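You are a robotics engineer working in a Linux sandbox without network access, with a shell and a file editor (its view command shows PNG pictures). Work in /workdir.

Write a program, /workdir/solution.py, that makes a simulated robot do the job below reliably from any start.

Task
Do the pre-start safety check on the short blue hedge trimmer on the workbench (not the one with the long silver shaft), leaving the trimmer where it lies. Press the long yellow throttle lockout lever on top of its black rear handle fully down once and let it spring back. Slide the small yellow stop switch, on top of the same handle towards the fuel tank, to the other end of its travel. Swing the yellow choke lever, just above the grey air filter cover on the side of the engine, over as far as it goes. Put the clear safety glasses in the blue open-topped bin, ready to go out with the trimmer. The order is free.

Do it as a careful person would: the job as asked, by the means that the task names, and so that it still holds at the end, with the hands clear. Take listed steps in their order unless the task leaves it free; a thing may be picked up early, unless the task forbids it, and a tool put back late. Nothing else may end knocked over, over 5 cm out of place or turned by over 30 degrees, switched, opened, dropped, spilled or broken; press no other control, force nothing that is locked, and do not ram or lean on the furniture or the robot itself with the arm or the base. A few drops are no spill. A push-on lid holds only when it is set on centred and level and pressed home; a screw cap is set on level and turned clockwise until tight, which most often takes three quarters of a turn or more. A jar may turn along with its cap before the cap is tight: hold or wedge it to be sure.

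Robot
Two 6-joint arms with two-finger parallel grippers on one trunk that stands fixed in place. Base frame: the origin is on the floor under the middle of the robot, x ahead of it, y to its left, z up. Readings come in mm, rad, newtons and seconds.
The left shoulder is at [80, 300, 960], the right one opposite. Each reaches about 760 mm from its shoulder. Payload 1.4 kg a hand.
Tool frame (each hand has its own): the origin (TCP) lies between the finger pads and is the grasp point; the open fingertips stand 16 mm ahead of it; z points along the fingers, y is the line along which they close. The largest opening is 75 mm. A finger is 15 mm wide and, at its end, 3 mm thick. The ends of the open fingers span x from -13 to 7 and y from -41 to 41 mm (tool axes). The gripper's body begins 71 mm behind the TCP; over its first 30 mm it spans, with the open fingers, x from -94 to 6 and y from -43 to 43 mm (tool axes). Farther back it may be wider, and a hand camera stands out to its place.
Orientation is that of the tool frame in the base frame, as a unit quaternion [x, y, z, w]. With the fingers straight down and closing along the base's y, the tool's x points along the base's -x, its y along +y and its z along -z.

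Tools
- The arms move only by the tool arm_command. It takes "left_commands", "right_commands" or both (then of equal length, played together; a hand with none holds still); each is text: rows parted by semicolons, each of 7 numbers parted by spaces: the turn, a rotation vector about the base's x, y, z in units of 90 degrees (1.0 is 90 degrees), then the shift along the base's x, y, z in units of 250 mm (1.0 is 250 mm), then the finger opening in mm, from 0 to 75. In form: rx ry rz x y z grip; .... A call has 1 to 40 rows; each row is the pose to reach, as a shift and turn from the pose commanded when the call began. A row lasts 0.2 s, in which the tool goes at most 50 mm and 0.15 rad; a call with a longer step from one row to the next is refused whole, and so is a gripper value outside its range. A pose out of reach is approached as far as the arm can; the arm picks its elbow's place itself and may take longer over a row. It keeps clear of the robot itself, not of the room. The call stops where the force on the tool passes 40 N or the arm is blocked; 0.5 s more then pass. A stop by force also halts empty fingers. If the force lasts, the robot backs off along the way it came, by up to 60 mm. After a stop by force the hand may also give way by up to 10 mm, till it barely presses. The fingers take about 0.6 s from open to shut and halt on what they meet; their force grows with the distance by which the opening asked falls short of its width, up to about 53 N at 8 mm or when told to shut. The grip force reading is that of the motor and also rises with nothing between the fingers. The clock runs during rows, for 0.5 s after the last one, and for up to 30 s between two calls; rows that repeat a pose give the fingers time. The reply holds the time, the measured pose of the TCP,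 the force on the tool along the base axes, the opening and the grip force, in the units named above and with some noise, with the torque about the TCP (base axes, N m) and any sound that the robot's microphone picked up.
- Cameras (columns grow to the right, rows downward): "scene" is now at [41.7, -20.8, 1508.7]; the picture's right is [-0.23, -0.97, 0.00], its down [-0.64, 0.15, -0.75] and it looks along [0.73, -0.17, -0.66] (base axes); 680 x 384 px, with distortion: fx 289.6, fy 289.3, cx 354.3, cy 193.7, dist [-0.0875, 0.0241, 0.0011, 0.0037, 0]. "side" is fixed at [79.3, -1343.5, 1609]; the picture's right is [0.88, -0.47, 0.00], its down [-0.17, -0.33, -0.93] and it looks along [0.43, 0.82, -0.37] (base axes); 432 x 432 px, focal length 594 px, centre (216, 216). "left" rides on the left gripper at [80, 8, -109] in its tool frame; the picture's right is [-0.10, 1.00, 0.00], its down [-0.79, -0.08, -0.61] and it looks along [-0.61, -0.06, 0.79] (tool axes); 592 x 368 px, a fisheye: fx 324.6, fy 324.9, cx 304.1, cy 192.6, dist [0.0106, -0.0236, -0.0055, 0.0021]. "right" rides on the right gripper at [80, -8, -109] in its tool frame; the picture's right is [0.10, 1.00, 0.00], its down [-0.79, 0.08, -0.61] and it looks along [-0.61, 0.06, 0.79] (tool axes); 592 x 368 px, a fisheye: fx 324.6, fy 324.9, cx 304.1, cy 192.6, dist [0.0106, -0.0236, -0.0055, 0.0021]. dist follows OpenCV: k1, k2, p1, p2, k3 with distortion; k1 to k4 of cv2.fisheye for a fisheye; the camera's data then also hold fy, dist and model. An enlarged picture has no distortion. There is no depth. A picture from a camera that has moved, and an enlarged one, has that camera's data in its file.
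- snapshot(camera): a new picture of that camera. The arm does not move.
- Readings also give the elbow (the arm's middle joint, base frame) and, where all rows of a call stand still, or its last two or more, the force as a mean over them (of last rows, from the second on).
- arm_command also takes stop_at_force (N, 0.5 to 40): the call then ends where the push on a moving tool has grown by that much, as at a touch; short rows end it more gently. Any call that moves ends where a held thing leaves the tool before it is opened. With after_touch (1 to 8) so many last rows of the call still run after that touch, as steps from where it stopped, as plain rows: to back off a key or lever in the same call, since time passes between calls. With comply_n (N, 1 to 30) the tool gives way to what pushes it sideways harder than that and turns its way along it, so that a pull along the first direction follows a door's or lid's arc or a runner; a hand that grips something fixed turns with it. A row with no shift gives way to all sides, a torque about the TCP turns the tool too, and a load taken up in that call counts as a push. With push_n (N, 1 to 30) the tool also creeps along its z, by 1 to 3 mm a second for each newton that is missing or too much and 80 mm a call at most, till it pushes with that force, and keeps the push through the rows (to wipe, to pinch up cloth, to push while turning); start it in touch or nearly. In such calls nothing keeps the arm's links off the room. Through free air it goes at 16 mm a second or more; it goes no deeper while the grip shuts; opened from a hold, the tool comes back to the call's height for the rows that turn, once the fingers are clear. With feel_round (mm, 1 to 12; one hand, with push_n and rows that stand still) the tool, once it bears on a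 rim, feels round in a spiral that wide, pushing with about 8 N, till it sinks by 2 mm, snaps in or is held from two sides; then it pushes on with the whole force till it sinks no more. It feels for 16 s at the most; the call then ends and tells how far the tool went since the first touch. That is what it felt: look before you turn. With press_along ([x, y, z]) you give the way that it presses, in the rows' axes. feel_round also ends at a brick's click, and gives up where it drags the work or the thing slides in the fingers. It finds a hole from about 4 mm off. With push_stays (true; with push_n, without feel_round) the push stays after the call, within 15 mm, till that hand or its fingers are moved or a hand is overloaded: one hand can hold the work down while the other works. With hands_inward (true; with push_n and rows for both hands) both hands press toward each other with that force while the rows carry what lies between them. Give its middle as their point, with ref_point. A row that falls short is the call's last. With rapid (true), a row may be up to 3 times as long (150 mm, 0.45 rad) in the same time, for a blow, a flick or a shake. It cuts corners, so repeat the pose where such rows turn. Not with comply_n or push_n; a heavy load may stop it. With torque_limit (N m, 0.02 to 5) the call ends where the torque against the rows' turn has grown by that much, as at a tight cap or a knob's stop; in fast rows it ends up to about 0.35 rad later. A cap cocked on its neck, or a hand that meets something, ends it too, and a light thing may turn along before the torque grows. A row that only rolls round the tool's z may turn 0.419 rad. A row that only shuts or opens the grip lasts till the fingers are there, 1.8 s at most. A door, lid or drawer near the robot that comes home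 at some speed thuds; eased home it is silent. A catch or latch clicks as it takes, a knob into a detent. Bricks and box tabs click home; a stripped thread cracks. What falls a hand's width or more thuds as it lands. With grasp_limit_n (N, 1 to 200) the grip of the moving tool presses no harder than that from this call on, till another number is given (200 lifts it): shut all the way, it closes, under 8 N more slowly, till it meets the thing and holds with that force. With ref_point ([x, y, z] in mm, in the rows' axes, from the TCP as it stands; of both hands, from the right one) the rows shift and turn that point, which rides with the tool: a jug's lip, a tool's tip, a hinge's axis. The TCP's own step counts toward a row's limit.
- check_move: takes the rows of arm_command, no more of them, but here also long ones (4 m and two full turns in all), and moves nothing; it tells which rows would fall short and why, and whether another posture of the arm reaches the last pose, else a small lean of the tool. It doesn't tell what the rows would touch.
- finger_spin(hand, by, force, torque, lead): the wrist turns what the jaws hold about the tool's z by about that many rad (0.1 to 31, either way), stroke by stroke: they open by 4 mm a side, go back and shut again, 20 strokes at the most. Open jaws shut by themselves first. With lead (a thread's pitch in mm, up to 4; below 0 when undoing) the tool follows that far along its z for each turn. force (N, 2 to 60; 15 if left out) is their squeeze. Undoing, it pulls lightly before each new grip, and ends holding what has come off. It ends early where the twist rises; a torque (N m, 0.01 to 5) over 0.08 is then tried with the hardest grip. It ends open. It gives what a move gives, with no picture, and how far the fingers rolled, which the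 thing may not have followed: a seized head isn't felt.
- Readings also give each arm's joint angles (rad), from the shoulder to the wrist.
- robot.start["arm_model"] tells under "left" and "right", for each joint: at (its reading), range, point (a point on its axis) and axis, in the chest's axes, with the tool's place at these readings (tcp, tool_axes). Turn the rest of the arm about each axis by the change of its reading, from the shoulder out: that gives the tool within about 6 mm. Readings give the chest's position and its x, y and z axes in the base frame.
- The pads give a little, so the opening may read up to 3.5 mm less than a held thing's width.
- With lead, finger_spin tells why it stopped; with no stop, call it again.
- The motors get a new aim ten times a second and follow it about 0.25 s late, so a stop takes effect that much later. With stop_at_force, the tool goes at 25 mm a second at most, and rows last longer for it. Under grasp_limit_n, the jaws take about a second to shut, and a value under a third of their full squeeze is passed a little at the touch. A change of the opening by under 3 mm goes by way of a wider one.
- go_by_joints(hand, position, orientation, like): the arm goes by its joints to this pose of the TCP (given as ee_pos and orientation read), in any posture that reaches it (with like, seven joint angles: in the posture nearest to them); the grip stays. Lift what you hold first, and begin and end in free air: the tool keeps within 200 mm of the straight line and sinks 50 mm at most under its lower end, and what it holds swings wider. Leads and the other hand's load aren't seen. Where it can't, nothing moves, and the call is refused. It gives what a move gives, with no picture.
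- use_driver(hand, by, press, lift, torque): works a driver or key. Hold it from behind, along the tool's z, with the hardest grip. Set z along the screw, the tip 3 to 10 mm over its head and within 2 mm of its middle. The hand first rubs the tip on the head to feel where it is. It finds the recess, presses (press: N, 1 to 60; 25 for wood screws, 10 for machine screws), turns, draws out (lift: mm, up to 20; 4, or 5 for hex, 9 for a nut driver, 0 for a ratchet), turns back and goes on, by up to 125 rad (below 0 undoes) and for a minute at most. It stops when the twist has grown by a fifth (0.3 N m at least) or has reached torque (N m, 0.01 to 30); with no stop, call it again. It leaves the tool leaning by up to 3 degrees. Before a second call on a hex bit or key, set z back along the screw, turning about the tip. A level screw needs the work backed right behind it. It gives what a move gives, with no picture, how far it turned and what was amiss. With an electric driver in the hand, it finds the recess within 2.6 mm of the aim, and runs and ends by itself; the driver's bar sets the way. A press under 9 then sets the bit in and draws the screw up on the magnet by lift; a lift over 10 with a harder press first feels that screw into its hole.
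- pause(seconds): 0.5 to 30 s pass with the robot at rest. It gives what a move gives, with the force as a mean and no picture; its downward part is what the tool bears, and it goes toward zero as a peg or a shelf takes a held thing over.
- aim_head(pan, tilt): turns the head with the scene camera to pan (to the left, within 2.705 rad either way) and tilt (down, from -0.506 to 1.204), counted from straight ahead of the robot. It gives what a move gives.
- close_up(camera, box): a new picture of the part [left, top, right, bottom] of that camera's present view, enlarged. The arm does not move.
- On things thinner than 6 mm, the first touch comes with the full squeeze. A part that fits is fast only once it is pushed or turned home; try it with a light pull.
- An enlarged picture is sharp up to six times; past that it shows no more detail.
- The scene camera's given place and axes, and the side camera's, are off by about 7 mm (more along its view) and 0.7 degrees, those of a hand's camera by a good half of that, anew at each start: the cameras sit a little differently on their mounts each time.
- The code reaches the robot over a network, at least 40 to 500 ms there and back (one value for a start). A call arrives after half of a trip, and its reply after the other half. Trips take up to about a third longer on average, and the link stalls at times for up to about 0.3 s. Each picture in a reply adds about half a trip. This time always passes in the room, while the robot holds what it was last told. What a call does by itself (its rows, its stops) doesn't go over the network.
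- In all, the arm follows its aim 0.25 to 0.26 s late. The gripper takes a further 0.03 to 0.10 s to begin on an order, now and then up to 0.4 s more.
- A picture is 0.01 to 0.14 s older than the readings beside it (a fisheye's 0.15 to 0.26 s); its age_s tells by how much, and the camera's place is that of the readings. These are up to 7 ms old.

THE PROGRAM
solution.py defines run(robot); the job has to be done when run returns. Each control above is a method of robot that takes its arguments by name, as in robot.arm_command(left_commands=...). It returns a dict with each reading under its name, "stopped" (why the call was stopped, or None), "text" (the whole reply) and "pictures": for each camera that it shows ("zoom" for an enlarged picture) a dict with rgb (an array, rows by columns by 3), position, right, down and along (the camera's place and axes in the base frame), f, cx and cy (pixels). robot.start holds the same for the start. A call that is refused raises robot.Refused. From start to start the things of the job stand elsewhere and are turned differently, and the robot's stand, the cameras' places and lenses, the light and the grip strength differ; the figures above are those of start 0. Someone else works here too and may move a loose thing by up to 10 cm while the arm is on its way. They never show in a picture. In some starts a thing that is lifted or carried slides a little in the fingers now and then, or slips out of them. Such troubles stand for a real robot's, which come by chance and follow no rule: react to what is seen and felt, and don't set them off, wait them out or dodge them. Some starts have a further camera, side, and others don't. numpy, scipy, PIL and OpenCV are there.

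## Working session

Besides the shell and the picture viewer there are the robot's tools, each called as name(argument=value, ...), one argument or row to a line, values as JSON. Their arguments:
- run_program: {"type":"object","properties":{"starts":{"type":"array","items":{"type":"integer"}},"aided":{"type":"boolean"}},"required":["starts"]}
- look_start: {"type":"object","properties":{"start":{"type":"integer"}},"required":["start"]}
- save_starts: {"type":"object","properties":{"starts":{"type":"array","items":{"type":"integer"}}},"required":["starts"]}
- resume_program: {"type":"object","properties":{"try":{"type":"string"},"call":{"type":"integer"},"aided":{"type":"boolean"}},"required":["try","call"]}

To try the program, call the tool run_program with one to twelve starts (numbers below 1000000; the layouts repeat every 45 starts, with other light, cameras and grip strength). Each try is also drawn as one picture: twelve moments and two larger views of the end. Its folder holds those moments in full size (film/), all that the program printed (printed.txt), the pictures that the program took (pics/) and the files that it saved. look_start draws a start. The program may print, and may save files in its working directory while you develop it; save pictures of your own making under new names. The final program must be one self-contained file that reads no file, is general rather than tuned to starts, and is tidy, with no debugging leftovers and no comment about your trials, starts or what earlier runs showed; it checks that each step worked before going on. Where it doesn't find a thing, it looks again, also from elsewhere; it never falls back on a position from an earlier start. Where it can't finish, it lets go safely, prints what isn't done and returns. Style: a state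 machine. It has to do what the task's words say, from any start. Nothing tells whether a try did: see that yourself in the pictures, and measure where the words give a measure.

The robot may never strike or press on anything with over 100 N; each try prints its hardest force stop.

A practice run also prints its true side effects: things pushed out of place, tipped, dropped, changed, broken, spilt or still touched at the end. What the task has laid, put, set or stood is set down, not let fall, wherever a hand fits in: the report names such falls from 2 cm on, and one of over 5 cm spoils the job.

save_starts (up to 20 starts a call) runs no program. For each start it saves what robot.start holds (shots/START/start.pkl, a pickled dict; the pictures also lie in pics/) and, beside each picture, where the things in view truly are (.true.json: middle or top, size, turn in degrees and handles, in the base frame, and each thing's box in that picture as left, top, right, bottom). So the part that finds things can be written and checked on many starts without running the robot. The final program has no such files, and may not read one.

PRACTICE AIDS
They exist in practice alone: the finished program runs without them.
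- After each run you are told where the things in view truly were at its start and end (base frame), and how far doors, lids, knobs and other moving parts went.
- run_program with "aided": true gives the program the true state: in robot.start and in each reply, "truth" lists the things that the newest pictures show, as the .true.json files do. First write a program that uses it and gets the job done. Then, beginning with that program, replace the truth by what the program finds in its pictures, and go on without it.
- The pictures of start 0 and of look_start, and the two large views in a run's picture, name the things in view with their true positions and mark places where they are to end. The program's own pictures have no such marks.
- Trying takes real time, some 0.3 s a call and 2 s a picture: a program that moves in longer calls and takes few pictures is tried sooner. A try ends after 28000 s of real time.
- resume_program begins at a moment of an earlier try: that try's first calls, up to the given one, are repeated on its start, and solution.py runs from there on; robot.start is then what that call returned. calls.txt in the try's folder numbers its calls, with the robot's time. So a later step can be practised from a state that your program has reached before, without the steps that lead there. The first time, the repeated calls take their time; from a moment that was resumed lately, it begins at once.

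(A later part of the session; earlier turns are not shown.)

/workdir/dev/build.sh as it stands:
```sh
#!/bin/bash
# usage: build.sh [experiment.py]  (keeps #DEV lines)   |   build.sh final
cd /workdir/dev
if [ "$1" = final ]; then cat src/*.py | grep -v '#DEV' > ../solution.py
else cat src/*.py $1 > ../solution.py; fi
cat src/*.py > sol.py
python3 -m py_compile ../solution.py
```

```bash
cd /workdir/dev; cat src/35_find.py src/38_plan.py src/39_controls.py
```

```text
# ---------------------------------------------------------------- finding and following things
#
# `search` finds a thing anew in a picture and has its camera check it closely; `track` follows it in
# a picture from a hand. Both tell whether they recognised it.

def grounded(view, pose, points):
    """The pose moved along the line of sight till the lowest of its points is on the bench."""
    ray = pose(points.mean(0)) - view.eye
    return pose.shifted(ray * (BENCH_Z - pose(points)[:, 2].min()) / ray[2])


class Trimmer:
    name, boxes = "trimmer", TRIMMER_BOXES

    def __init__(self):
        self.pose = None
        self.states = {"switch": 0.0, "choke": 0.0}

    @staticmethod
    def guess(view):
        places = grid_of(span(1000, 12), span(1000, 12), [BENCH_Z])
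        places = places[(norm(places[:, :2]) < 1000) & (places[:, 0] > 200) & view.shows(view.project(places))]
        return search_bench(view, trimmer_marks(view, 2), Pose(np.eye(3), np.zeros(3)), places, span(60, 10), 12)[0]

    def search(self, view, camera):
        before, self.pose = self.pose, self.guess(view)
        close = camera.zoom(self.pose([0, 0, 100]), 600)
        if not self.track(close, vec(0, 0, 100), 16, unsure=("switch", "choke")):
            self.pose = before
            return False
        self.states.update({name: self.state_of(close, name) for name in ("switch", "choke")})
        self.pose = grounded(close, self.pose, np.zeros((1, 3)))
        return True

    def track(self, view, target, reach=0, unsure=()):
        cues = trimmer_cues({name: state for name, state in self.states.items() if name not in unsure})
        pivot = self.pose(target)
        fits = [refine(view, self.pose, cues, reaches, pivot, slack)
                for reaches, slack in (((3, 2, 2), (2, 0.7)), ((7, 4, 2, 2), (4, 1.5)))]
        if reach:
            marks = trimmer_marks(view, 3 * view.pixels_per_mm(pivot))
            for depth in span(reach, 15):
                shifts = grid_of(span(reach, 4), span(reach, 4), [depth]) @ view.axes
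                guess = best_match(view, marks, self.pose, shifts)[0]
                fits.append(refine(view, guess, cues, (8, 5, 3, 2), pivot, (15, 4 if reach > 20 else 1.5)))
        pose, agreeing = max(fits, key=lambda fit: fit[1][:, 6].sum())
        found = agreeing[:, 6].sum() > max(20, 0.55 * cues(view, pose, 4)[:, 6].sum())
        log(self, view, pose, f"{agreeing[:, 6].sum():.0f}/{cues(view, pose, 4)[:, 6].sum():.0f}", found, target=target, reach=reach, unsure=unsure)  #DEV
        if found:
            self.pose = pose
        return found

    def state_of(self, view, name):
        """The share of its travel at which the control covers the yellow in the picture best."""
        covered = functools.partial(self.covered, view, yellowness(view.rgb) - 0.2, name)
        note(f"   {name} {max(np.linspace(0, 1.2, 49), key=covered):.2f}", " ".join(f"{covered(s):.0f}" for s in np.linspace(0, 1.2, 7)))  #DEV
        return max(np.linspace(0, 1, 41), key=covered)

    def lever_is_up(self, view):
        note("  lever area", round(self.covered(view, yellowness(view.rgb), "lever", 0)))  #DEV
        return self.covered(view, yellowness(view.rgb), "lever", 0) > 65

    def covered(self, view, image, name, state):
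        """The sum of the image over the part's silhouette, in square mm."""
        corners = self.pose(part_corners(name, state))
        mask = view.silhouette(corners, PARTS[name][1]) * (1 - view.blind)
        return (mask * image).sum() / view.pixels_per_mm(corners[0]) ** 2


class Bin:
    name, boxes = "bin", BIN_BOXES

    def __init__(self):
        self.pose = None

    @staticmethod
    def fit(view, pose, reach, yaws):
        """Tries the bin round the pose and fits the likeliest placements. Returns the best one, how
        well it covers the blue and the share of its outline that is seen."""
        rate = bin_overlap(view, pose(BIN_MIDDLE), 190 + reach)
        guesses = [pose.turned(turn("z", yaw), pose.p).shifted(shift) for yaw in yaws
                   for shift in grid_of(span(reach, 20), span(reach, 20), [0])]
        fits = []
        for guess in [pose, *sorted(guesses, key=rate)[-5:]]:
            for reaches, slack in (((25, 14, 7), (15, 3)), ((10, 5, 3), (8, 1.5))):
                guess, agreeing = refine(view, guess, bin_cues, reaches, guess(BIN_MIDDLE), slack)
            fits.append((guess, rate(guess), share_seen(view, guess, bin_outline(view, guess)[0], agreeing)))
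        return max(fits, key=lambda fit: fit[1] + 0.2 * fit[2] - 0.1 * np.tanh(norm(fit[0].p - pose.p) / 50))

    def search(self, view, camera):
        """Takes a close look at each large blue patch within reach."""
        _, _, stats, middles = cv2.connectedComponentsWithStats((blueness(view.rgb) > 0.5).astype(np.uint8))
        for area, middle in sorted(zip(stats[1:, cv2.CC_STAT_AREA], middles[1:]), key=lambda patch: -patch[0]):
            place = view.on_level(middle, BENCH_Z + BIN_MIDDLE[2])[0]
            if area > 9000 * view.pixels_per_mm(place) ** 2 and norm(place[:2]) < 1200:
                close = camera.zoom(place, 560)
                pose, overlap, share = self.fit(close, Pose(np.eye(3), place - BIN_MIDDLE), 60, range(0, 360, 12))
                log(self, close, pose, f"{overlap:.2f}/{share:.2f}", overlap > 0.7 and share > 0.55)  #DEV
                if overlap > 0.7 and share > 0.55:
                    self.pose = grounded(close, pose, np.zeros((1, 3)))
                    return True
        return False

    def track(self, view, reach):
        pose, overlap, share = self.fit(view, self.pose, reach, span(reach / 4, 12))
        found = overlap > 0.7 and share > (0.6 if reach > 20 else 0.45)
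        log(self, view, pose, f"{overlap:.2f}/{share:.2f}", found, reach=reach)  #DEV
        if found:
            self.pose = pose
        return found

    def holds(self, point):
        return box_distance(self.pose.local(point), BIN_BLOCK) < 0

    def floor_seen(self, eye):
        """How much of the space just over the floor can be seen from there."""
        return 1 - behind_boxes(self.pose.local(eye), BIN_INSIDE, BIN_WALLS).mean()

    def shows_glasses(self, view):
        """Whether thin white lines show against the blue of the floor."""
        pixels, scale = grid_of(*map(np.arange, view.size)), view.pixels_per_mm(self.pose.p)
        eye, rays = self.pose.local(view.eye), view.rays(pixels) @ self.pose.R
        ends = eye + rays * (eye[2] - 30) / np.maximum(-rays[:, 2:], 1e-3)
        inside = (np.abs(ends[:, :2]) < [66, 108]).all(1) & view.shows(pixels)
        inside[inside] = ~behind_boxes(eye, ends[inside], BIN_WALLS + [-3, 3, -3, 3, 0, 3])
        white = (ridges(view, scale)[0] > 3) & (blueness(view.rgb) < 0.3)
        note("  pale", round(white.T.ravel()[inside].sum() / scale ** 2), round(self.floor_seen(view.eye), 2))  #DEV
        return white.T.ravel()[inside].sum() > 60 * scale ** 2


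class Glasses:
    name, boxes = "glasses", vec([-73, 73, -21, 34, 0, 44])

    def __init__(self):
        self.forget()

    def forget(self):
        self.pose, self.likeness = None, 0.52

    @staticmethod
    def fit(view, guesses, shifts, yaws, slack):
        """Searches round each guess and fits the likeliest; returns the best pose and the share that agrees."""
        scale = np.median([view.pixels_per_mm(guess(GLASSES_MIDDLE)) for guess in guesses])
        images = ridges(view, scale)
        soft, sharp, fits = glasses_marks(images, 4 * scale), glasses_marks(images, 1.5 * scale), []
        matches = [best_match(view, soft, guess, shifts, yaws) for guess in guesses]
        for pose, _ in sorted(matches, key=lambda match: -match[1])[:8]:
            nudges = grid_of(span(7, 1.4), span(7, 1.4), [0]) @ view.facing(pose.p)
            pose = best_match(view, sharp, pose, nudges, span(6, 2))[0]
            fits.append(fit_glasses(view, images, pose, pose(GLASSES_MIDDLE), slack))
        return max(fits, key=lambda fit: fit[1])

    def search(self, view, camera):
        places = grid_of(span(1100, 90), span(1100, 90), [BENCH_Z])
        places = places[(view.pixels_per_mm(places) > 0.6) & view.shows(view.project(places + GLASSES_MIDDLE), -30)]
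        for rest in RESTS if len(places) else ():
            pose, share = self.fit(view, [resting(rest, place) for place in places],
                                   grid_of(span(45, 6), span(45, 6), [0]), range(0, 360, 8), (8, 2))
            log(self, view, pose, f"{share:.2f} rest {rest}", share > 0.45)  #DEV
            if share > 0.45 and self.confirm(camera, pose(GLASSES_MIDDLE)):
                return True
        return False

    def confirm(self, camera, place):
        """Takes a close look at the place, for the glasses lying in any way, and keeps the best match so far."""
        view = camera.zoom(place, 300)
        pose, share = self.fit(view, [resting(rest, place).turned(turn("z", yaw), place) for rest in RESTS
                                      for yaw in range(0, 360, 30)],
                               grid_of(span(36, 4), span(36, 4), [0]), span(12, 6), (8, 3))
        log(self, view, pose, f"{share:.2f} up {pose.R[2].round(2)}", share > 0.63)  #DEV
        if share > self.likeness:
            self.pose, self.likeness = grounded(view, pose, GLASSES), share
        return share > 0.63

    def track(self, view, target, reach=0):
        """Fits them where they are expected, searches within the reach, and tries starts all round if that is poor."""
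        images, axes = ridges(view, view.pixels_per_mm(self.pose.p)), view.facing(self.pose(GLASSES_MIDDLE))
        fits = [fit_glasses(view, images, self.pose, self.pose(target), (4, 2))]
        if reach:
            fits.append(self.fit(view, [self.pose.shifted(depth * axes[2]) for depth in span(reach, 10)],
                                 grid_of(span(reach, 3), span(reach, 3), [0]) @ axes, span(8, 4), (10, 4)))
        if max(share for _, share in fits) < 0.75:
            fits += [fit_glasses(view, images, self.pose.shifted(shift), self.pose(target), (4, 1.5))
                     for shift in grid_of(span(14, 7), span(14, 7), [0]) @ axes]
        pose, share = max(fits, key=lambda fit: fit[1])
        log(self, view, pose, f"{share:.2f}", share > 0.55, target=target, reach=reach)  #DEV
        if share > 0.55:
            self.pose = pose
        return share > 0.55

    def track_held(self, view, tool):
        """Follows the glasses in the fingers; the farther they seem to have slid or swung, the plainer it must be."""
        def trust(fit):
            return fit[1] - np.interp(norm(fit[0](GLASSES) - self.pose(GLASSES)).max(), [8, 25], [0, 0.25])

        swung = [self.pose.turned(rotation(np.radians(angle) * tool.R[:, 1]), tool.p) for angle in span(70, 7)]
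        slid = grid_of(span(18, 3), span(3, 3), span(18, 3)) @ tool.R.T
        near = fit_glasses(view, ridges(view, view.pixels_per_mm(self.pose.p)), self.pose, tool.p, (4, 2))
        best = max(near, self.fit(view, swung, slid, (0,), (8, 6)), key=trust)
        log(self, view, best[0], f"held {best[1]:.2f}/{trust(best):.2f}", trust(best) > 0.52)  #DEV
        if trust(best) > 0.52:
            self.pose = best[0]


# ---------------------------------------------------------------- planning the glasses' way
#
# A "room" is a list of (pose, boxes) to keep clear of. A "load" is the glasses' pose in the tool frame.

GROUND = vec([-2000, 2000, -2000, 2000, -500, 0])
BENCH = Pose(np.eye(3), BENCH_Z * UP), GROUND
EMPTY_GAP = 1.2
STAND_OFF = 70                  # how far back the hand first looks at the glasses
LIFTS = (12, 30, 55, 90, 130)   # the heights at which the way into the bin is checked for room
HOVERS = (195, 145, 95, 45)     # and those at which the hand stops on it to look
SLANTS = np.vstack([grid_of((0, -10, 10, -20, 20, -30, 30, -38, 38), [0]),    # how far the fingers may lean and twist
                    grid_of((0, -15, 15), (-25, 25))])                        # off the lens that they are to grip
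GRIPS = {    # for each of the RESTS: where along the lens to grip, how far down the fingers, and how wide they open
    0: ((0, 16, 30, 41, 48), -6, 26), 180: ((28, 36, 44), -6, 26), 90: ((44, 50), 8, 64), -90: ((28, 36, 44), -4, 64)}


def clearance(room, centres, radii):
    gaps = [(box_distance(place.local(centres), boxes) - radii).min(-1) for place, boxes in room]
    return np.nan_to_num(np.min(gaps, 0), nan=-100)


def shortfall(value, needed, liked):
    """A cost that is mild below what is liked and steep below what is needed."""
    return 0.6 * np.maximum(liked - value, 0) + 20 * np.maximum(needed - value, 0)


@functools.cache
def grips(rest):
    """Ways to grip the glasses from above: across the upper edge of a standing lens, or by both edges of a lying one.

    Returns the hand's poses in their frame, each at all SLANTS, and their costs: the fingers should have room, and
    should not tip the glasses far back as they shut, which would prise the temples open on the bench."""
    places, depth, gap = GRIPS[rest]
    x, flip, dip = grid_of(np.unique(np.outer(places, [-1, 1])), (0, 180), range(30, 109, 6)).T[..., None]
    brow, standing = BROW[np.abs(BROW[:, 0] - x).argmin(1), None], rest % 180 == 0
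    edge = brow[..., :3] + UP * ((lens_foot(x) - brow[..., 2]) * abs(rest) / 180)[..., None]
    level = turn("z", standing * bearing(brow[..., 3:])) @ turn("x", -rest) @ turn("z", flip)
    axes = level @ turn("z", SLANTS[:, 1]) @ turn("x", SLANTS[:, 0]) @ turn("y", 90 + dip)
    hands = Pose(axes, edge + 10 * axes[:, :1, :, 2] - axes @ vec((depth - 9) / 3, 0, depth + 10))
    between = hands.local(np.vstack([BROW[:, :3], LENS_FOOT] if standing else [BROW[:, :3], LENS_FOOT, BEHIND_LENS]))
    room = np.maximum(outside_fingers(between, gap), gap / 2 - np.abs(between[..., 1])).min(-1) - 2
    if standing:
        room = np.minimum(room, outside_fingers(hands.local(BEHIND_LENS), gap).min(-1) - 3)
    tipped = -elevation((hands @ hands[:, :1].inverse()).R[..., 1]) * (rest == 0)
    return hands, 3 * shortfall(room, 3, 9) + 0.015 * norm(SLANTS) ** 2 + 0.05 * np.abs(x) + 4 * np.maximum(tipped - 20, 0)


def held_off(hands, distance, up=UP):
    """The poses drawn back along the fingers and somewhat upwards, within the plane between them."""
    return hands.shifted(distance * apply(hands.R, unit(unit(up @ hands.R * [1, 0, 1]) - 1.5 * UP)))


def bench_edge(view, trimmer):
    """A frame on the bench's front edge, with x inwards: the innermost long line at which the light drops."""
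    offset, yaw = grid_of(range(-420, -110, 4), span(20, 1)).T
    frames = Pose(turn("z", trimmer.yaw + yaw), trimmer(np.outer(offset, [1, 0, 0])))
    inner, outer = (view.project(frames(grid_of([x], range(-700, 300, 16), [0]))) for x in (6, -6))
    shade = np.log(view.rgb[..., 0] + 10)
    drop = (np.clip(sample(shade, inner) - sample(shade, outer), -0.3, 0.3) * view.shows(outer)).mean(1)
    note("edge", offset[np.flatnonzero(drop >= 0.85 * drop.max())[-1]], drop.max().round(2))  #DEV
    return frames[np.flatnonzero(drop >= 0.85 * drop.max())[-1]]


def free_spots(edge, room, glasses):
    """Other poses for the glasses on the bench, safely away from its edge and clear of the things on it."""
    inwards, along, yaw = grid_of(range(50, 230, 15), span(420, 30), range(0, 360, 15)).T
    middle, turns = glasses(GLASSES_MIDDLE) * [1, 1, 0] + BENCH_Z * UP, turn("z", yaw)
    places = edge(np.c_[inwards, edge.local(middle)[1] + along, 0 * along])
    spots = Pose(turns @ glasses.R, places + turns @ (glasses.p - middle))
    points = spots(GLASSES[::2])
    return spots[(edge.local(points)[..., 0].min(1) > 10) & (clearance(room[1:], points, 0) > 30)]


class Transfer:
    """A plan to take the glasses to the bin, with the first of the arms.

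    `grip` is the hand's pose in the glasses' frame and `release` that in the bin's frame. If no grip at their
    present place suits the bin, `stage` is the hand's pose for setting them down at a handier one; that may
    fall to either arm. Poses of the hand like those that were `tried` before are avoided."""

    def __init__(self, arms, room, glasses, bin_pose, spots, tried):
        self.arm, self.room, self.bin_pose, self.tried = arms[0], room, bin_pose, tried
        self.rng = np.random.default_rng(len(tried))
        self.rest = min(RESTS, key=lambda rest: norm(turn("x", rest)[2] - glasses.R[2]))
        self.gap, self.stage = GRIPS[self.rest][2], None
        self.starts = self.hands_in_bin()
        hands, picking = grips(self.rest)[0], np.array([self.grip_costs(arm, glasses) for arm in arms])
        mover, (cost, chosen, self.release) = 0, self.best_release(picking[0].min(1))
        note("direct", round(min(cost, 1e4)), len(spots.p))  #DEV
        spots = spots[norm(spots.p - self.arm.base) < 640]
        if cost > 65 and len(spots.p):
            spots = spots[self.rng.permutation(len(spots.p))[:300]]
            setting = np.array([[self.grip_costs(arm, spot, 5) for spot in spots] for arm in arms])
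            moving = picking.min(2)[:, None] + setting.min(3)    # by arm, spot and grip
            regripping = moving.min((0, 2))[:, None] + setting[0].min(2)
            staged, second, release = self.best_release(regripping.min(0))
            note("staged", round(min(staged, 1e4)), describe(self.arm, room, None, bin_pose, hands[second, 0], hands[second, 0].inverse(), release) if release else "")  #DEV
            if staged < cost - 5:
                cost, spot = staged, regripping[:, second].argmin()
                mover, chosen = np.unravel_index(moving[:, spot].argmin(), moving[:, spot].shape)
                self.arm, self.stage = arms[mover], spots[spot] @ hands[chosen, setting[mover, spot, chosen].argmin()]
                note("stage", self.arm.side, spots[spot](GLASSES_MIDDLE).round(), round(spots[spot].yaw), self.arm.posture_at(self.stage).round())  #DEV
        if cost > 600:
            raise Trouble("there is no way to take the glasses to the bin")
        self.grip, self.load = hands[chosen, picking[mover, chosen].argmin()], hands[chosen, 0].inverse()
        self.release_cost = cost - picking[mover, chosen].min()
        note("plan", self.rest, round(cost), round(picking[mover, chosen].min()), describe(self.arm, room, glasses, bin_pose, self.grip, self.load, self.release or self.grip))  #DEV

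    def grip_costs(self, arm, glasses, slants=None):
        """How tight it is to come to each of the grips and to lift the glasses, and how poorly they are seen."""
        hands, costs = (table[:, :slants] for table in grips(self.rest))
        costs = np.where((costs < 50) & (arm.ease(glasses @ hands) > 0), costs, np.inf)
        near = np.isfinite(costs)
        if not near.any():
            return costs
        poses = glasses @ hands[near]
        way = [held_off(poses, distance) for distance in (0, 30, STAND_OFF)] + [arm.raised(poses, h) for h in (25, 55)]
        gap = np.min([clearance(self.room, *arm.spheres(pose, self.gap)) for pose in way], 0)
        eyes, lines = way[1](HAND_CAMERA), glasses(GLASSES_LINES)
        seen = arm.can_see(way[1].local(lines))
        for place, boxes in self.room:
            seen &= ~behind_boxes(place.local(eyes)[:, None], place.local(lines), boxes)
        costs[near] += (shortfall(gap, 5, 12) + shortfall(np.min([arm.ease(pose) for pose in way], 0), 3, 9)
                        + shortfall(arm.posture_at(poses)[:, 2], 38, 56) + shortfall(30 * seen.mean(1), 15, 27)
                        + shortfall(eyes[:, 2] - BENCH_Z, 40, 90)
                        + sum(40 * (norm(poses(HAND_CAMERA) - pose(HAND_CAMERA)) < 45) for pose in self.tried))
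        return costs

    def hand_cost(self, hands):
        """How tight it is for the arm to come down to these poses in the bin; only at the end may it come close.

        The fingers should be side by side there, or the glasses would stay lying on the lower one."""
        arm, poses = self.arm, self.bin_pose @ hands
        gaps = [clearance(self.room, *arm.spheres(arm.raised(poses, h), self.gap)) for h in (0, *LIFTS)]
        return (shortfall(gaps[0], 1, 3) + shortfall(np.min(gaps[1:], 0), 8, 16) + shortfall(arm.ease(poses), 5, 8)
                + shortfall(-np.abs(elevation(poses.R[..., 1])), -24, -10))

    def load_cost(self, hands, load):
        """Rates hands at these poses in the bin: the glasses should touch the floor, keep clear of the
        walls and lie as flat as can be."""
        points = hands(load(GLASSES))
        low = points[..., 2].min(-1) - BIN_FLOOR
        propped = hands(load(GLASSES_MIDDLE))[..., 2] - GLASSES_MIDDLE[2] - BIN_FLOOR
        inside = (vec(70, 110) - np.abs(points[..., :2]).max(-2)).min(-1)
        return (np.maximum(propped, 0) + shortfall(elevation(hands.R @ load.R @ turn("x", self.rest)[2]), 25, 40)
                + shortfall(low, 0, 2) + shortfall(-low, -12, -2) + shortfall(inside, 5, 12))

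    def hands_in_bin(self, count=80000):
        """A random choice of the poses that the hand can take in or just over the bin, and their costs."""
        arm, bin_pose = self.arm, self.bin_pose
        axes = turn("z", bearing(bin_pose.p - arm.base) - bin_pose.yaw)
        for axis, low, high in (("y", 90, 195), ("x", -55, 55), ("z", -110, 110)):
            axes = axes @ turn(axis, self.rng.uniform(low, high, count))
        hands = at_tip(axes, self.rng.uniform([-62, -110, 12], [62, 105, 135], (count, 3)))
        hands = hands[(arm.ease(bin_pose @ hands) > 4) & (np.abs(elevation(hands.R[..., 1])) < 26)][:9000]
        hands = hands[clearance(self.room, *arm.spheres(bin_pose @ hands, self.gap)) > 1][:2500]
        return hands, self.hand_cost(hands)

    def improved(self, hand, load, freedom=1.0):
        """Nudges the hand's pose in the bin towards the gentlest release; returns its cost and the pose."""
        for size in np.geomspace(freedom, 0.1, 12):
            noise = np.vstack([np.zeros(6), self.rng.normal(size=(120, 6)) * size])
            tries = at_tip(Rotation.from_rotvec(0.15 * noise[:, :3]).as_matrix() @ hand.R, hand(TIP) + 12 * noise[:, 3:])
            lifted = [self.arm.raised(self.bin_pose @ tries, height)(load(GLASSES)) for height in LIFTS]
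            walls = np.min([clearance([(self.bin_pose, BIN_WALLS)], points, 2) for points in lifted], 0)
            costs = self.hand_cost(tries) + self.load_cost(tries, load) + shortfall(walls, 4, 14)
            hand = tries[costs.argmin()]
        return costs.min(), hand

    def best_release(self, grip_costs):
        """Chooses a grip together with a release; returns their cost, the grip's number and the release."""
        (hands, tightness), loads = self.starts, grips(self.rest)[0][:, 0].inverse()
        rough = {grip: tightness + self.load_cost(hands, loads[grip]) for grip in np.flatnonzero(grip_costs < 200)}
        plans = [(np.inf, 0, None)]
        for grip in sorted(rough, key=lambda grip: grip_costs[grip] + rough[grip].min())[:10] if len(tightness) else ():
            cost, release = self.improved(hands[rough[grip].argmin()], loads[grip])
            plans.append((grip_costs[grip] + cost, grip, release))
        return min(plans, key=lambda plan: plan[0])

    def adapt(self, room, bin_pose, freedom):
        """Adapts the release to where the bin has been seen and to how the glasses sit in the fingers."""
        self.room, self.bin_pose = room, bin_pose
        cost, self.release = self.improved(self.release, self.load, freedom)
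        note("replan", round(cost), describe(self.arm, room, None, bin_pose, self.load.inverse(), self.load, self.release))  #DEV
        if cost > 500:
            raise Trouble("the glasses cannot be set down gently in the bin")

    def renew(self, room, bin_pose):
        """Finds a release for the present grip after the bin has been moved."""
        self.room, self.bin_pose = room, bin_pose
        hands, tightness = self.hands_in_bin()
        starts = [self.release, *hands[np.argsort(tightness + self.load_cost(hands, self.load))[:3]]]
        cost, self.release = min((self.improved(hand, self.load) for hand in starts), key=lambda plan: plan[0])
        note("renew", round(cost), round(self.release_cost), describe(self.arm, room, None, bin_pose, self.load.inverse(), self.load, self.release))  #DEV
        if cost > max(self.release_cost + 15, 45):
            raise Trouble("the grip does not suit the bin at its new place")

    def over_bin(self, height):
        return self.arm.raised(self.bin_pose @ self.release, height)


# ---------------------------------------------------------------- the ways to the controls
#
# A route lists poses of the hand in the trimmer's frame, each with the tolerance to which it is to
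# be met; the first one is in free air. `skew` turns the hand away from square for an easier reach.

LEVER_GAP, SWITCH_GAP, CHOKE_GAP = 62, 42, 75
RIGHT_TIP, CHOKE_HEIGHT = TIP - [0, CHOKE_GAP / 2, 0], 144
HANDLE_GAP = 34    # with the fingers shut on the handle and the lever down


def lever_route(skew):
    """The open fingers go over and under the handle, behind the trigger, to squeeze the lever down."""
    up = vec(0, 0.326, 0.946)
    axes = rotation(np.radians(skew) * up) @ tool_axes(0, 0, 71)
    end = Pose(axes, vec(3, 151, 133.3) - 21.5 * up).backed(16)
    return [(end.backed(70), None), (end.backed(30), vec(3, 2, 2)), (end, vec(2, 2, 2))]


def switch_route(skew):
    """One finger comes down behind the switch and one before the handle's end, to draw the two together."""
    axes = tool_axes(skew, 12, 15)
    over = at_tip(axes, vec(3, 72, 152))
    return [(over.shifted(turn("z", skew) @ [-63, 0, 8]), None), (over, vec(2, 2, 2)),
            (at_tip(axes, vec(3, 71.5, 139)), vec(2, 2, 1.5))]


def choke_route(skew):
    """The right finger alone slips in between the lever's end and the plug lead."""
    axes = tool_axes(skew + 3, 15)
    steps = [([-135, -144, 172], None), ([-97, -146, 154], vec(6, 3, 3)),
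             ([-82, -147.3, 146.5], vec(3.5, 1, 1.5)), ([-65.5, -147.6, CHOKE_HEIGHT], vec(2, 2, 1.5))]
    return [(Pose(axes, tip - axes @ RIGHT_TIP), tolerance) for tip, tolerance in steps]


ROUTES = {"lever": (lever_route, (0, -8, 8, -16, 16)), "switch": (switch_route, (0, -8, 8, -16, 16)),
          "choke": (choke_route, (0, -6, 8, 16))}
```

```bash
cd /workdir/dev; cat src/50_job.py src/90_dev.py
```

```text
# ---------------------------------------------------------------- the job

class Job:
    """A state machine: each state is a method that returns the next one, or None at the end."""

    TASKS = {"glasses": "putting the safety glasses in the bin", "lever": "pressing the throttle lockout lever",
             "switch": "sliding the stop switch", "choke": "swinging the choke lever"}
    TRIES = 8        # for each task
    PATIENCE = 16    # troubles in all

    def __init__(self, robot):
        self.robot = robot
        self.arms = [Arm(robot, side) for side in ("left", "right")]
        self.head = Head(robot)
        self.things = self.trimmer, self.bin, self.glasses = Trimmer(), Bin(), Glasses()
        self.done = dict.fromkeys(self.TASKS, False)
        self.tries, self.troubles = collections.Counter(), 0
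        self.sighted = {}       # where each thing was found
        self.arm = None         # the arm at work
        self.edge = None        # a frame on the bench's front edge
        self.plan = None        # how it is to take the glasses to the bin
        self.grips_tried = []   # the hand's poses for picking them up so far
        self.taken_at = None    # where it picked them up, while it holds them

    # ---- states

    def stow(self):
        """Brings the hands up from in front of the bench."""
        self.trimmer.pose = self.trimmer.guess(self.head.view)
        for arm in self.arms:
            x, y, z = arm.pose.p
            arm.move(Pose(arm.pose.R, [x - 15, y, max(z, BENCH_Z + 90)]))
            arm.play(arm.path((arm.posture_at(arm.pose)[0], *FOLDED)))
        return self.survey

    def survey(self):
        """Rests the arms, finds the trimmer and reads how its switch and choke stand."""
        for arm in self.arms:
            self.clear_view(arm)
        self.arm = None
        self.head.face(self.work_area().mean(0))
        if not self.find(self.trimmer, self.head, self.wide_views()):
            raise Trouble("the trimmer could not be found")
        self.done.update({name: self.trimmer.states[name] > 0.91 for name in ("switch", "choke")})
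        return self.next_task

    def next_task(self):
        states = {"glasses": self.find_glasses, "lever": self.press_lever,
                  "switch": self.slide_switch, "choke": self.swing_choke}
        for task, state in states.items():
            if not self.done[task] and self.tries[task] < self.TRIES:
                self.tries[task] += 1
                note("TASK", task, self.tries[task])  #DEV
                return state
        return self.finish

    def find_glasses(self):
        glasses = self.glasses
        glasses.forget()
        if not self.find(self.bin, self.head, self.wide_views()):
            raise Trouble("the bin could not be found")
        if not self.find(glasses, self.head, self.close_views()):
            arm = self.take_up(self.arms_near(self.bin)[0])
            self.find(glasses, arm, self.hand_views(arm))
        if glasses.pose and not self.bin.holds(glasses.pose(GLASSES_MIDDLE)):
            return self.plan_glasses
        return self.inspect_bin

    def plan_glasses(self):
        room, glasses = self.room(self.glasses), self.glasses.pose
        self.edge = bench_edge(self.head.face(glasses.p), self.trimmer.pose)
        spots = free_spots(self.edge, room, glasses)
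        self.plan = Transfer(self.arms_near(self.bin), room, glasses, self.bin.pose, spots, self.grips_tried)
        self.take_up(self.plan.arm)
        return self.pick_glasses

    def pick_glasses(self):
        arm, glasses, plan = self.arm, self.glasses, self.plan
        planned, frame = glasses.pose @ plan.grip, turn("x", plan.rest)
        self.travel(arm, arm.posture_at(held_off(planned, STAND_OFF)), plan.gap)
        self.grips_tried.append(planned)
        self.look(glasses, plan.grip.p, 24)
        self.bring(glasses, held_off(plan.grip, 32, frame[2]), vec(6, 3.5, 4), frame=frame)
        self.bring(glasses, plan.grip, vec(6, 5, 4), step=10, frame=frame)
        arm.set_fingers(0, 15)
        note("gap", arm.gap)  #DEV
        if arm.gap < EMPTY_GAP:
            raise Trouble("the fingers missed the glasses")
        arm.trail, self.taken_at = [], arm.pose
        arm.move(arm.raised(arm.pose, 55), step=15)
        self.check_load(arm.look())
        if not plan.stage:
            return self.carry_glasses
        self.set_down(plan.stage.shifted(self.taken_at.p - planned.p))
        return self.survey

    def carry_glasses(self):
        """Takes the glasses to where the hand has a good view of the bin, keeping them over the bench if it can."""
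        arm, plan = self.arm, self.plan
        hover = arm.posture_at(plan.over_bin(HOVERS[0]))

        def cost(pose):
            return norm(arm.posture_at(pose) - hover) + 0.7 * max(0, 60 - self.edge.local(pose(plan.load.p))[0])

        self.check_load(self.view_bin(cost))
        self.aim_release(0.7)
        return self.place_glasses

    def place_glasses(self):
        """Comes down in steps, checking the glasses and the bin at each one."""
        arm, plan = self.arm, self.plan
        self.travel(arm, arm.posture_at(plan.over_bin(HOVERS[0])))
        for above, height in zip(HOVERS[:1] + HOVERS, HOVERS):
            arm.move(plan.over_bin(above), plan.over_bin(height), step=15)
            arm.mark()
            view = arm.look()
            self.check_load(view)
            if self.bin_was_moved():
                arm.retrace()
                plan.renew(self.room(self.glasses), self.bin.pose)
                return self.carry_glasses
            if self.bin.track(view, 20):
                self.aim_release(0.3)
        self.let_go(plan.over_bin(HOVERS[-1]), plan.over_bin(-5))
        return self.inspect_bin

    def inspect_bin(self):
        self.take_up(self.arms_near(self.bin)[0])
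        view = self.view_bin(lambda pose: -self.bin.floor_seen(pose(HAND_CAMERA)), 75)
        self.done["glasses"] = self.bin.shows_glasses(view)
        note(GLASSES_TRUE())  #DEV
        if not self.done["glasses"]:
            raise Trouble("the glasses are not seen in the bin")
        return self.next_task

    def press_lever(self):
        arm, trimmer = self.approach("lever", LEVER_GAP), self.trimmer
        for force in (12, 25):
            arm.set_fingers(0, force)
            self.done["lever"] = abs(arm.gap - HANDLE_GAP) < 4 and not trimmer.lever_is_up(arm.look())
            note("gap", arm.gap, self.done["lever"], TRUE())  #DEV
            if self.done["lever"]:
                break
        arm.set_fingers(LEVER_GAP)
        arm.retrace()
        if not self.done["lever"]:
            raise Trouble("the lockout lever did not go all the way down")
        if not trimmer.lever_is_up(self.look(trimmer, PARTS["lever"][0].mean(0), 8)):
            raise Trouble("the lockout lever was not seen to spring back")
        return self.next_task

    def slide_switch(self):
        arm, trimmer = self.approach("switch", SWITCH_GAP), self.trimmer
        arm.set_fingers(0, 10)
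        note("gap", arm.gap)  #DEV
        arm.set_fingers(SWITCH_GAP - 6)
        arm.retrace()
        view = self.look(trimmer, PARTS["switch"][0].mean(0), 8, unsure=["switch"])
        trimmer.states["switch"] = trimmer.state_of(view, "switch")
        self.done["switch"] = trimmer.states["switch"] > 0.8
        if not self.done["switch"]:
            raise Trouble("the stop switch did not go all the way")
        return self.next_task

    def swing_choke(self):
        """Leans the finger on the lever's end and draws it outwards at an even height; the survey checks it."""
        arm, frame = self.approach("choke", CHOKE_GAP), self.trimmer.pose
        del arm.trail[1:]    # straight out afterwards, so as not to brush the lever back
        hooked = arm.pose.turned(rotation(np.radians(8) * frame.R[:, 0]), arm.pose(RIGHT_TIP))
        arm.move(hooked.shifted((30 - 12 * self.trimmer.states["choke"]) * frame.R[:, 1]), step=6)
        for x in range(-68, -97, -3):
            tip = frame.local(arm.pose(RIGHT_TIP))
            note("  push", tip.round(), arm.force.round())  #DEV
            push = np.clip([x - tip[0], 2, CHOKE_HEIGHT - tip[2]], [-5, 0, -3], [0, 2, 1])
            arm.move(arm.pose.shifted(frame.R @ push))
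        arm.move(arm.pose.shifted(-15 * frame.R[:, 0]), step=8)
        arm.retrace()
        return self.survey

    def recover(self):
        """Lets go safely and backs away."""
        if self.arm:
            if self.arm.gap < EMPTY_GAP:
                self.taken_at = None
            if not self.taken_at and self.arm.grip == 0:
                self.arm.set_fingers(min(75, self.arm.gap + 18))
            self.arm.retrace()
            if self.taken_at:
                self.set_down(self.taken_at)
        return self.survey if self.troubles < self.PATIENCE else self.finish

    def finish(self):
        if self.arm:
            self.travel(self.arm, self.arm.rests[0])
        return None

    def state_after(self, trouble):
        print(f"Trouble: {trouble}.")
        note("TROUBLE", trouble)  #DEV
        self.troubles += 1
        return self.recover if self.troubles < self.PATIENCE + 3 else None

    def report(self):
        undone = [words for task, words in self.TASKS.items() if not self.done[task]]
        print(f"Not done: {'; '.join(undone)}." if undone else "The whole job is done.")

    # ---- looking round

    def find(self, thing, camera, views):
        if any(thing.search(view, camera) for view in views):
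            self.sighted[thing] = thing.pose
            return True
        return False

    def work_area(self):
        """Points round the trimmer and what lies near it, which the head should be able to see."""
        return self.trimmer.pose(grid_of([-200, 0], np.linspace(-650, 200, 8), [40]))

    def wide_views(self):
        yield self.head.view
        for heading in (0, -45, 45, -80, 80):
            yield self.head.face(turn("z", heading) @ [650, 0, BENCH_Z])

    def bench_places(self):
        """Places all over the bench, starting from between the trimmer and the bin."""
        middle = (self.trimmer.pose.p + self.bin.pose.p) / 2 - 120 * self.trimmer.pose.R[:, 0]
        return [middle + self.trimmer.pose.R @ offset for offset in sorted(grid_of([0, 250], span(700, 350), [0]), key=norm)]

    def close_views(self):
        return (self.head.zoom(place, 620) for place in self.bench_places())

    def hand_views(self, arm):
        """Views of the nearer places from the hand, for what glare or clutter hides from the head."""
        for place in self.bench_places()[:4]:
            for pose in self.viewpoints(place, (45, 35, 55, 25), (380, 330, 440))[:1]:
                self.travel(arm, arm.posture_at(pose), 75)
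                yield arm.look()

    def viewpoints(self, point, rises, distances, turns=(0,), rolls=(0,)):
        """Poses in free air and easy reach from which the hand's camera shows the point beyond the fingertips."""
        arm, (rise, distance, aside, roll) = self.arm, grid_of(rises, distances, turns, rolls).T
        sight = tool_axes(bearing(point - arm.base) + aside, rise, roll)
        axes = sight @ turn("y", 20)
        poses = Pose(axes, point - distance[:, None] * sight[:, :, 2] - axes @ HAND_CAMERA)
        return poses[(arm.ease(poses) > 8) & (arm.posture_at(poses)[:, 2] > 42) & (self.leeways(arm, poses).min(0) > 45)]

    # ---- moving about

    def room(self, *without):
        return [BENCH] + [(thing.pose, thing.boxes) for thing in self.things
                          if thing.pose and thing not in without]

    def leeways(self, arm, poses):
        """How near the arm and its load come to each thing (rows) at each of the poses (columns)."""
        laden = arm is self.arm and self.taken_at
        centres, radii = arm.spheres(poses, 0 if laden else max(arm.gap, 40))
        if laden:
            centres, radii = np.hstack([centres, poses(self.plan.load(GLASSES))]), np.r_[radii, np.full(len(GLASSES), 2)]
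        room = self.room(self.bin, self.glasses if laden else None)
        room += [(self.bin.pose, BIN_BLOCK)] if self.bin.pose else []
        return np.array([clearance([item], centres, radii) for item in room])

    def travel(self, arm, posture, grip=None):
        """To the posture, by that one of several ways which best keeps clear of things."""
        ends = np.array([arm.posture_at(arm.pose), posture], float)
        if not np.isfinite(ends).all():
            raise Trouble(f"the place is out of the {arm.side} arm's reach")
        ways = [[*(ends - np.outer(lifts, np.eye(6)[1])), posture] for lifts in grid_of(*[[0, 8, 16, 28]] * 2)]
        if not self.taken_at:
            ways += [[(ends[1, 0], *FOLDED), posture], [*[(swing, *FOLDED) for swing in ends[:, 0]], posture]]

        def cost(path):
            return (np.maximum(60 - self.leeways(arm, path), 0) ** 2).sum() + 60 * len(path.p)

        best = min((arm.path(*way) for way in ways), key=cost)
        note("  travel", arm.side, len(best.p), self.leeways(arm, best).min(1).round())  #DEV
        arm.play(best, grip)

    def clear_view(self, arm):
        """Rests the arm where it hides least of the work from the head."""
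        sights = np.linspace(self.head.view.eye, self.work_area(), 25)

        def hiding(posture):
            pose, joints = arm.forward(vec(*posture))
            links = np.vstack([np.linspace(arm.base, joints[0], 4), arm.spheres(pose, 0)[0][::3]])
            return self.leeways(arm, pose).min() < 50, (norm(sights[:, :, None] - links).min((0, 2)) < 90).sum()

        self.rest(arm, min(arm.rests, key=hiding))

    def rest(self, arm, posture):
        if np.abs(arm.posture_at(arm.pose) - posture).max() > 5:
            self.travel(arm, posture)

    def arms_near(self, thing):
        return sorted(self.arms, key=lambda arm: norm(thing.pose.p - arm.base))

    def take_up(self, arm):
        """Makes this the arm at work and folds the other one aside."""
        if arm is not self.arm:
            other, = set(self.arms) - {arm}
            self.rest(other, other.rests[0])
            self.arm = arm
            ARM[0] = arm  #DEV
        if arm.camera_shift is None:
            self.calibrate(arm)
        return arm

    def calibrate(self, arm):
        """Holds the open hand up against the ceiling to find where its camera sits."""
        for swing in (0, 25, -25):
            self.travel(arm, (self.trimmer.pose.yaw + swing, *RAISED), 75)
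            picture = self.robot.close_up(camera=arm.side, box=[174, 20, 434, 280])["pictures"]["zoom"]
            shift = camera_shift(View(picture), arm.pose, arm.gap)
            note("shift", arm.side, shift if shift is None else shift.round(1))  #DEV
            if shift is not None and norm(shift) < 20:
                arm.camera_shift = shift
                return
        raise Trouble(f"the {arm.side} camera does not show the fingertips")

    # ---- working by the hand's camera

    def look(self, thing, target, reach=0, **options):
        view = self.arm.look()
        if not thing.track(view, target, reach, **options):
            raise Trouble(f"the {thing.name} could not be recognised from the hand")
        return view

    def bring(self, thing, goal, tolerance, step=15, frame=np.eye(3)):
        """Brings the hand to a pose in the thing's frame, correcting by sight; `frame` turns that to the tolerance's."""
        arm, strain = self.arm, np.zeros(3)

        def error(pose):
            return frame @ (goal(TIP) - thing.pose.local(pose(TIP)))

        arm.mark()
        for attempt in range(15):
            before = norm(error(arm.pose))
            pose = arm.pointing_at(thing.pose(goal(TIP)))
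            if attempt == 0 or (np.abs(error(pose)) > 0.8 * tolerance).any():
                pose = thing.pose @ goal
            arm.move(pose, step=step)
            strain = strain + error(arm.pose) if norm(error(arm.pose)) > 0.7 * before else np.zeros(3)
            if attempt > 2: note("   err", error(arm.pose).round(1))  #DEV
            if norm(strain) > 14:
                break
            if attempt % 3 == 2 or (np.abs(error(arm.pose)) < 0.8 * tolerance).all():
                self.look(thing, goal(TIP))
                if (np.abs(error(arm.pose)) < tolerance).all():
                    return
        raise Trouble(f"the hand could not be lined up with the {thing.name}")

    def approach(self, control, grip):
        """Takes the arm that reaches the control best along its route; returns that arm."""
        trimmer, (route_of, skews) = self.trimmer, ROUTES[control]

        def comfort(option):
            arm, skew = option
            ease = min(arm.ease(self.sighted[trimmer] @ pose) for pose, _ in route_of(skew))
            return min(ease, 12) - abs(skew) / 3 + (arm is self.arm)

        arm, skew = max(itertools.product(self.arms, skews), key=comfort)
        note(control, arm.side, skew, round(comfort((arm, skew))))  #DEV
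        route = route_of(skew)
        target = route[-1][0](TIP)
        if norm(self.take_up(arm).pose.p - trimmer.pose(target)) > 160:
            trimmer.pose, middle = self.sighted[trimmer], target * [1, 0.75, 0.85]
            for pose in self.viewpoints(trimmer.pose(middle), (20, 10, 30), (330, 380, 290, 450))[:1]:
                self.travel(arm, arm.posture_at(pose), grip)
                self.look(trimmer, middle, 45)
        self.travel(arm, arm.posture_at(trimmer.pose @ route[0][0]), grip)
        self.look(trimmer, target, 15)
        for pose, tolerance in route[1:]:
            self.bring(trimmer, pose, tolerance, step=max(6, min(15, norm(trimmer.pose(pose.p) - arm.pose.p) / 3)))
        return arm

    # ---- handling the glasses

    def view_bin(self, cost, grip=None):
        """A picture in which the hand has recognised the bin, from a viewpoint of low cost."""
        arm, middle = self.arm, self.bin.pose([0, 0, 45])
        poses = self.viewpoints(middle, range(20, 90, 8), (280, 320, 360, 410), span(45, 15), span(90, 30))
        for pose in sorted(poses, key=cost)[:60:20]:
            self.travel(arm, arm.posture_at(pose), grip)
            view = arm.look()
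            if self.bin.track(view, 110):
                return view
        raise Trouble("the bin could not be recognised from the hand")

    def bin_was_moved(self):
        """Has the head look past the arm at the bin, and notes its place if that has changed."""
        before = self.sighted[self.bin]
        view = self.head.zoom(before(BIN_MIDDLE), 680)
        self.arm.mask(view)
        pose, overlap, share = self.bin.fit(view, before, 100, span(24, 12))
        pose = grounded(view, pose, np.zeros((1, 3)))
        moved = overlap > 0.7 and share > 0.55 and norm(pose(BIN_INSIDE) - before(BIN_INSIDE)).max() > 18
        log(self.bin, view, pose, f"watch {overlap:.2f}/{share:.2f} d={norm(pose(BIN_INSIDE) - before(BIN_INSIDE)).max():.0f} {moved}", True)  #DEV
        if moved:
            self.bin.pose = self.sighted[self.bin] = pose
        return moved

    def aim_release(self, freedom):
        """Adapts the plan to the bin as just seen. That looks tilted by as much as the hand is; the way to it is not."""
        seen, upright = self.bin.pose @ self.plan.release, turn("z", self.sighted[self.bin].yaw) @ self.bin.pose.R.T
        self.bin.pose = self.bin.pose.shifted(seen.turned(upright, self.arm.pose.p).p - seen.p)
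        room = [(self.bin.pose, np.vstack([BIN_BOXES, GROUND])), (self.trimmer.pose, TRIMMER_BOXES)]
        self.plan.adapt(room, self.bin.pose, freedom)

    def check_load(self, view):
        """Makes sure that the glasses are still held, and sees how they sit in the fingers."""
        arm, glasses = self.arm, self.glasses
        note("  load", arm.gap, GLASSES_TRUE())  #DEV
        if arm.gap < EMPTY_GAP:
            raise Trouble("the glasses slipped out of the fingers")
        glasses.pose = arm.pose @ self.plan.load
        if behind_boxes(self.bin.pose.local(view.eye), self.bin.pose.local(glasses.pose(GLASSES)), BIN_BOXES).mean() < 0.1:
            glasses.track_held(view, arm.pose)
            self.plan.load = arm.pose.inverse() @ glasses.pose

    def let_go(self, above, pose):
        """Sets the glasses down at the pose, and feels just over them that they do not hang on a finger."""
        arm = self.arm
        arm.move(above, step=15)
        for back, up in ((0, 48), (48, 0), (55, 25), (0, 0)):
            arm.steer(pose, step=8)
            note("release", (pose.p - arm.pose.p).round(1), arm.gap, arm.force); arm.look(); note(GLASSES_TRUE())  #DEV
            arm.set_fingers(self.plan.gap)
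            if back or up:
                arm.steer(arm.raised(arm.pose.backed(back), up), step=10)
                arm.set_fingers(0, 15)
                note("gap", arm.gap)  #DEV
                if arm.gap < EMPTY_GAP:
                    break
        self.taken_at = None
        self.glasses.forget()
        arm.retrace()

    def set_down(self, pose):
        """Sets the glasses down on the bench, with the hand at this pose."""
        arm = self.arm
        self.travel(arm, arm.posture_at(arm.raised(pose, 80)))
        arm.mark()
        self.let_go(arm.raised(pose, 45), arm.raised(pose, -4))


def run(robot):
    job = Job(robot)
    state = job.stow
    while state:
        try:
            state = state()
        except (Trouble, robot.Refused) as trouble:
            state = job.state_after(trouble)
    job.report()
import pickle  #DEV
LOG = []; LAST = {}; ARM = [None]  #DEV
def note(*a):  #DEV
    if __name__ == "sol": print(*a)  #DEV
    else:  #DEV
        with open("notes.txt", "a") as f: print(*a, file=f)  #DEV
def TRUE():  #DEV
    return {t["name"].split()[-2]: t.get("now") for t in LAST.get("truth", []) if t["name"].split()[-2] in ("lockout", "stop", "choke", "throttle")}  #DEV
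def describe(arm, room, G, B, hand, load, rel):  #DEV
    pts = rel(load(GLASSES)); lean = np.degrees(norm(rotvec_of((hand @ load).R)))  #DEV
    return f"x={hand.p[0]:.0f} dip={np.degrees(np.arccos(abs(load.R[2, 0]))):.0f} fwd={load(GLASSES_MIDDLE)[0]:.0f} lean={lean:.0f} q={G and arm.posture_at(G @ hand).round().astype(int).tolist()} -> fall={rel(load(GLASSES_MIDDLE))[2] - 28:.0f} low={pts[:, 2].min() - 3:.0f} tilt={np.degrees(np.arccos((rel @ load).R[2, 2])):.0f} roll={elevation(rel.R[:, 1]):.0f} clear={clearance(room, *arm.spheres(B @ rel, 26)):.0f} q={arm.posture_at(B @ rel).round().astype(int).tolist()}"  #DEV
def log(thing, view, pose, text, found, **more):  #DEV
    arm = ARM[0] if view.fisheye else None; extra = ""  #DEV
    if arm and thing.pose is not None:  #DEV
        d = thing.pose.inverse() @ pose; tip = pose.local(arm.pose(TIP))  #DEV
        extra = f"j={norm(d(tip) - tip):.0f}/{np.degrees(norm(rotvec_of(d.R))):.0f} tip={tip.round().astype(int)} gap={arm.gap:.0f}"  #DEV
    else: extra = f"{pose.p.round().astype(int)} {pose.yaw:.0f}"  #DEV
    note(f" L{len(LOG)} {thing.name[0]} {text}{'' if found else ' LOST'} {extra}", *(TRUE().values() if thing.name == 'trimmer' else ()))  #DEV
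    LOG.append(dict(name=thing.name, view={k: (cv2.imencode('.png', v.astype(np.uint8))[1] if k in ('rgb', 'blind') else v) for k, v in view.__dict__.items() if 'edges' not in k}, pose=(pose.R, pose.p), prior=thing.pose and (thing.pose.R, thing.pose.p), tool=arm and (arm.pose.R, arm.pose.p), gap=arm and arm.gap, states=dict(getattr(thing, 'states', {})), truth=LAST.get("truth"), found=found, **more))  #DEV
    if __name__ != "sol":  #DEV
        with open(f"log{(len(LOG) - 1) // 40}.pkl", "ab") as f: pickle.dump(LOG[-1], f)  #DEV
    LOG[-1] = None  #DEV
def GLASSES_TRUE(): return [(t["centre"], t.get("yaw"), t.get("tilt"), t.get("foot_top_z")) for t in LAST["truth"] if t["name"] in ("safety glasses", "parts bin")]  #DEV
```

```bash
cd /workdir/dev; ./build.sh; cat sm.py; cat nt.sh; python3 -m pyflakes sol.py 2>&1 | head
```

```text
import sys,glob,re
for d in sorted(glob.glob(f'/workdir/runs/{sys.argv[1]}_*')):
    try: N=open(d+'/notes.txt').read().split('\n')
    except: print(d,'no notes'); continue
    print('==',d.split('/')[-1],open(d+'/calls.txt').read().split('\n')[-2][:14])
    out=[]
    for l in N:
        l=re.sub(r'\s+',' ',l).strip().replace('. ',' ').replace('.]',']').replace('.0,',',').replace('.0]',']')
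        if l.startswith('plan'): out.append(re.sub(r' q=\[[^]]*\]','',l[l.index('x='):]))
        elif re.match(r'TROUBLE|~~|!!|pale',l) or 'LOST' in l: out.append(l[:90])
        elif l.startswith('TASK') and not l.endswith(' 1'): out.append(l)
        elif l.startswith('gap'): out.append(' '.join(l.split()[:2]))
        elif re.match(r'(switch|choke) \d',l): out.append(l[0]+l.split()[1])
        elif re.match(r'(switch|choke|lever) [lr]',l): out.append(l[0].upper()+l.split()[1][0]+l.split()[2])
    print(' | '.join(out))
#!/bin/bash
for d in /workdir/runs/$1; do echo "== $d"; sed '/TASK lever/q' $d/notes.txt | grep -v 'travel\|switch\|choke\| t [0-9]\|^ L[0-9]* b .*\] [-0-9]*$\|  load\|^shift\| rest \| up \[' | sed 's/ q=None//; s/\.0\([],]\)/\1/g; s/, (\[[5-8].*$//; s/ gap=[0-9]*//; s/  */ /g; s/^replan \([0-9]*\).*fall=\([-0-9]*\).*/re \1 f\2/; s/ fwd=[-0-9]*//; s/, / /g' | cut -c1-150 | head -${2:-60} | tr '\n' '|'; echo; done
python3.13: No module named pyflakes
```

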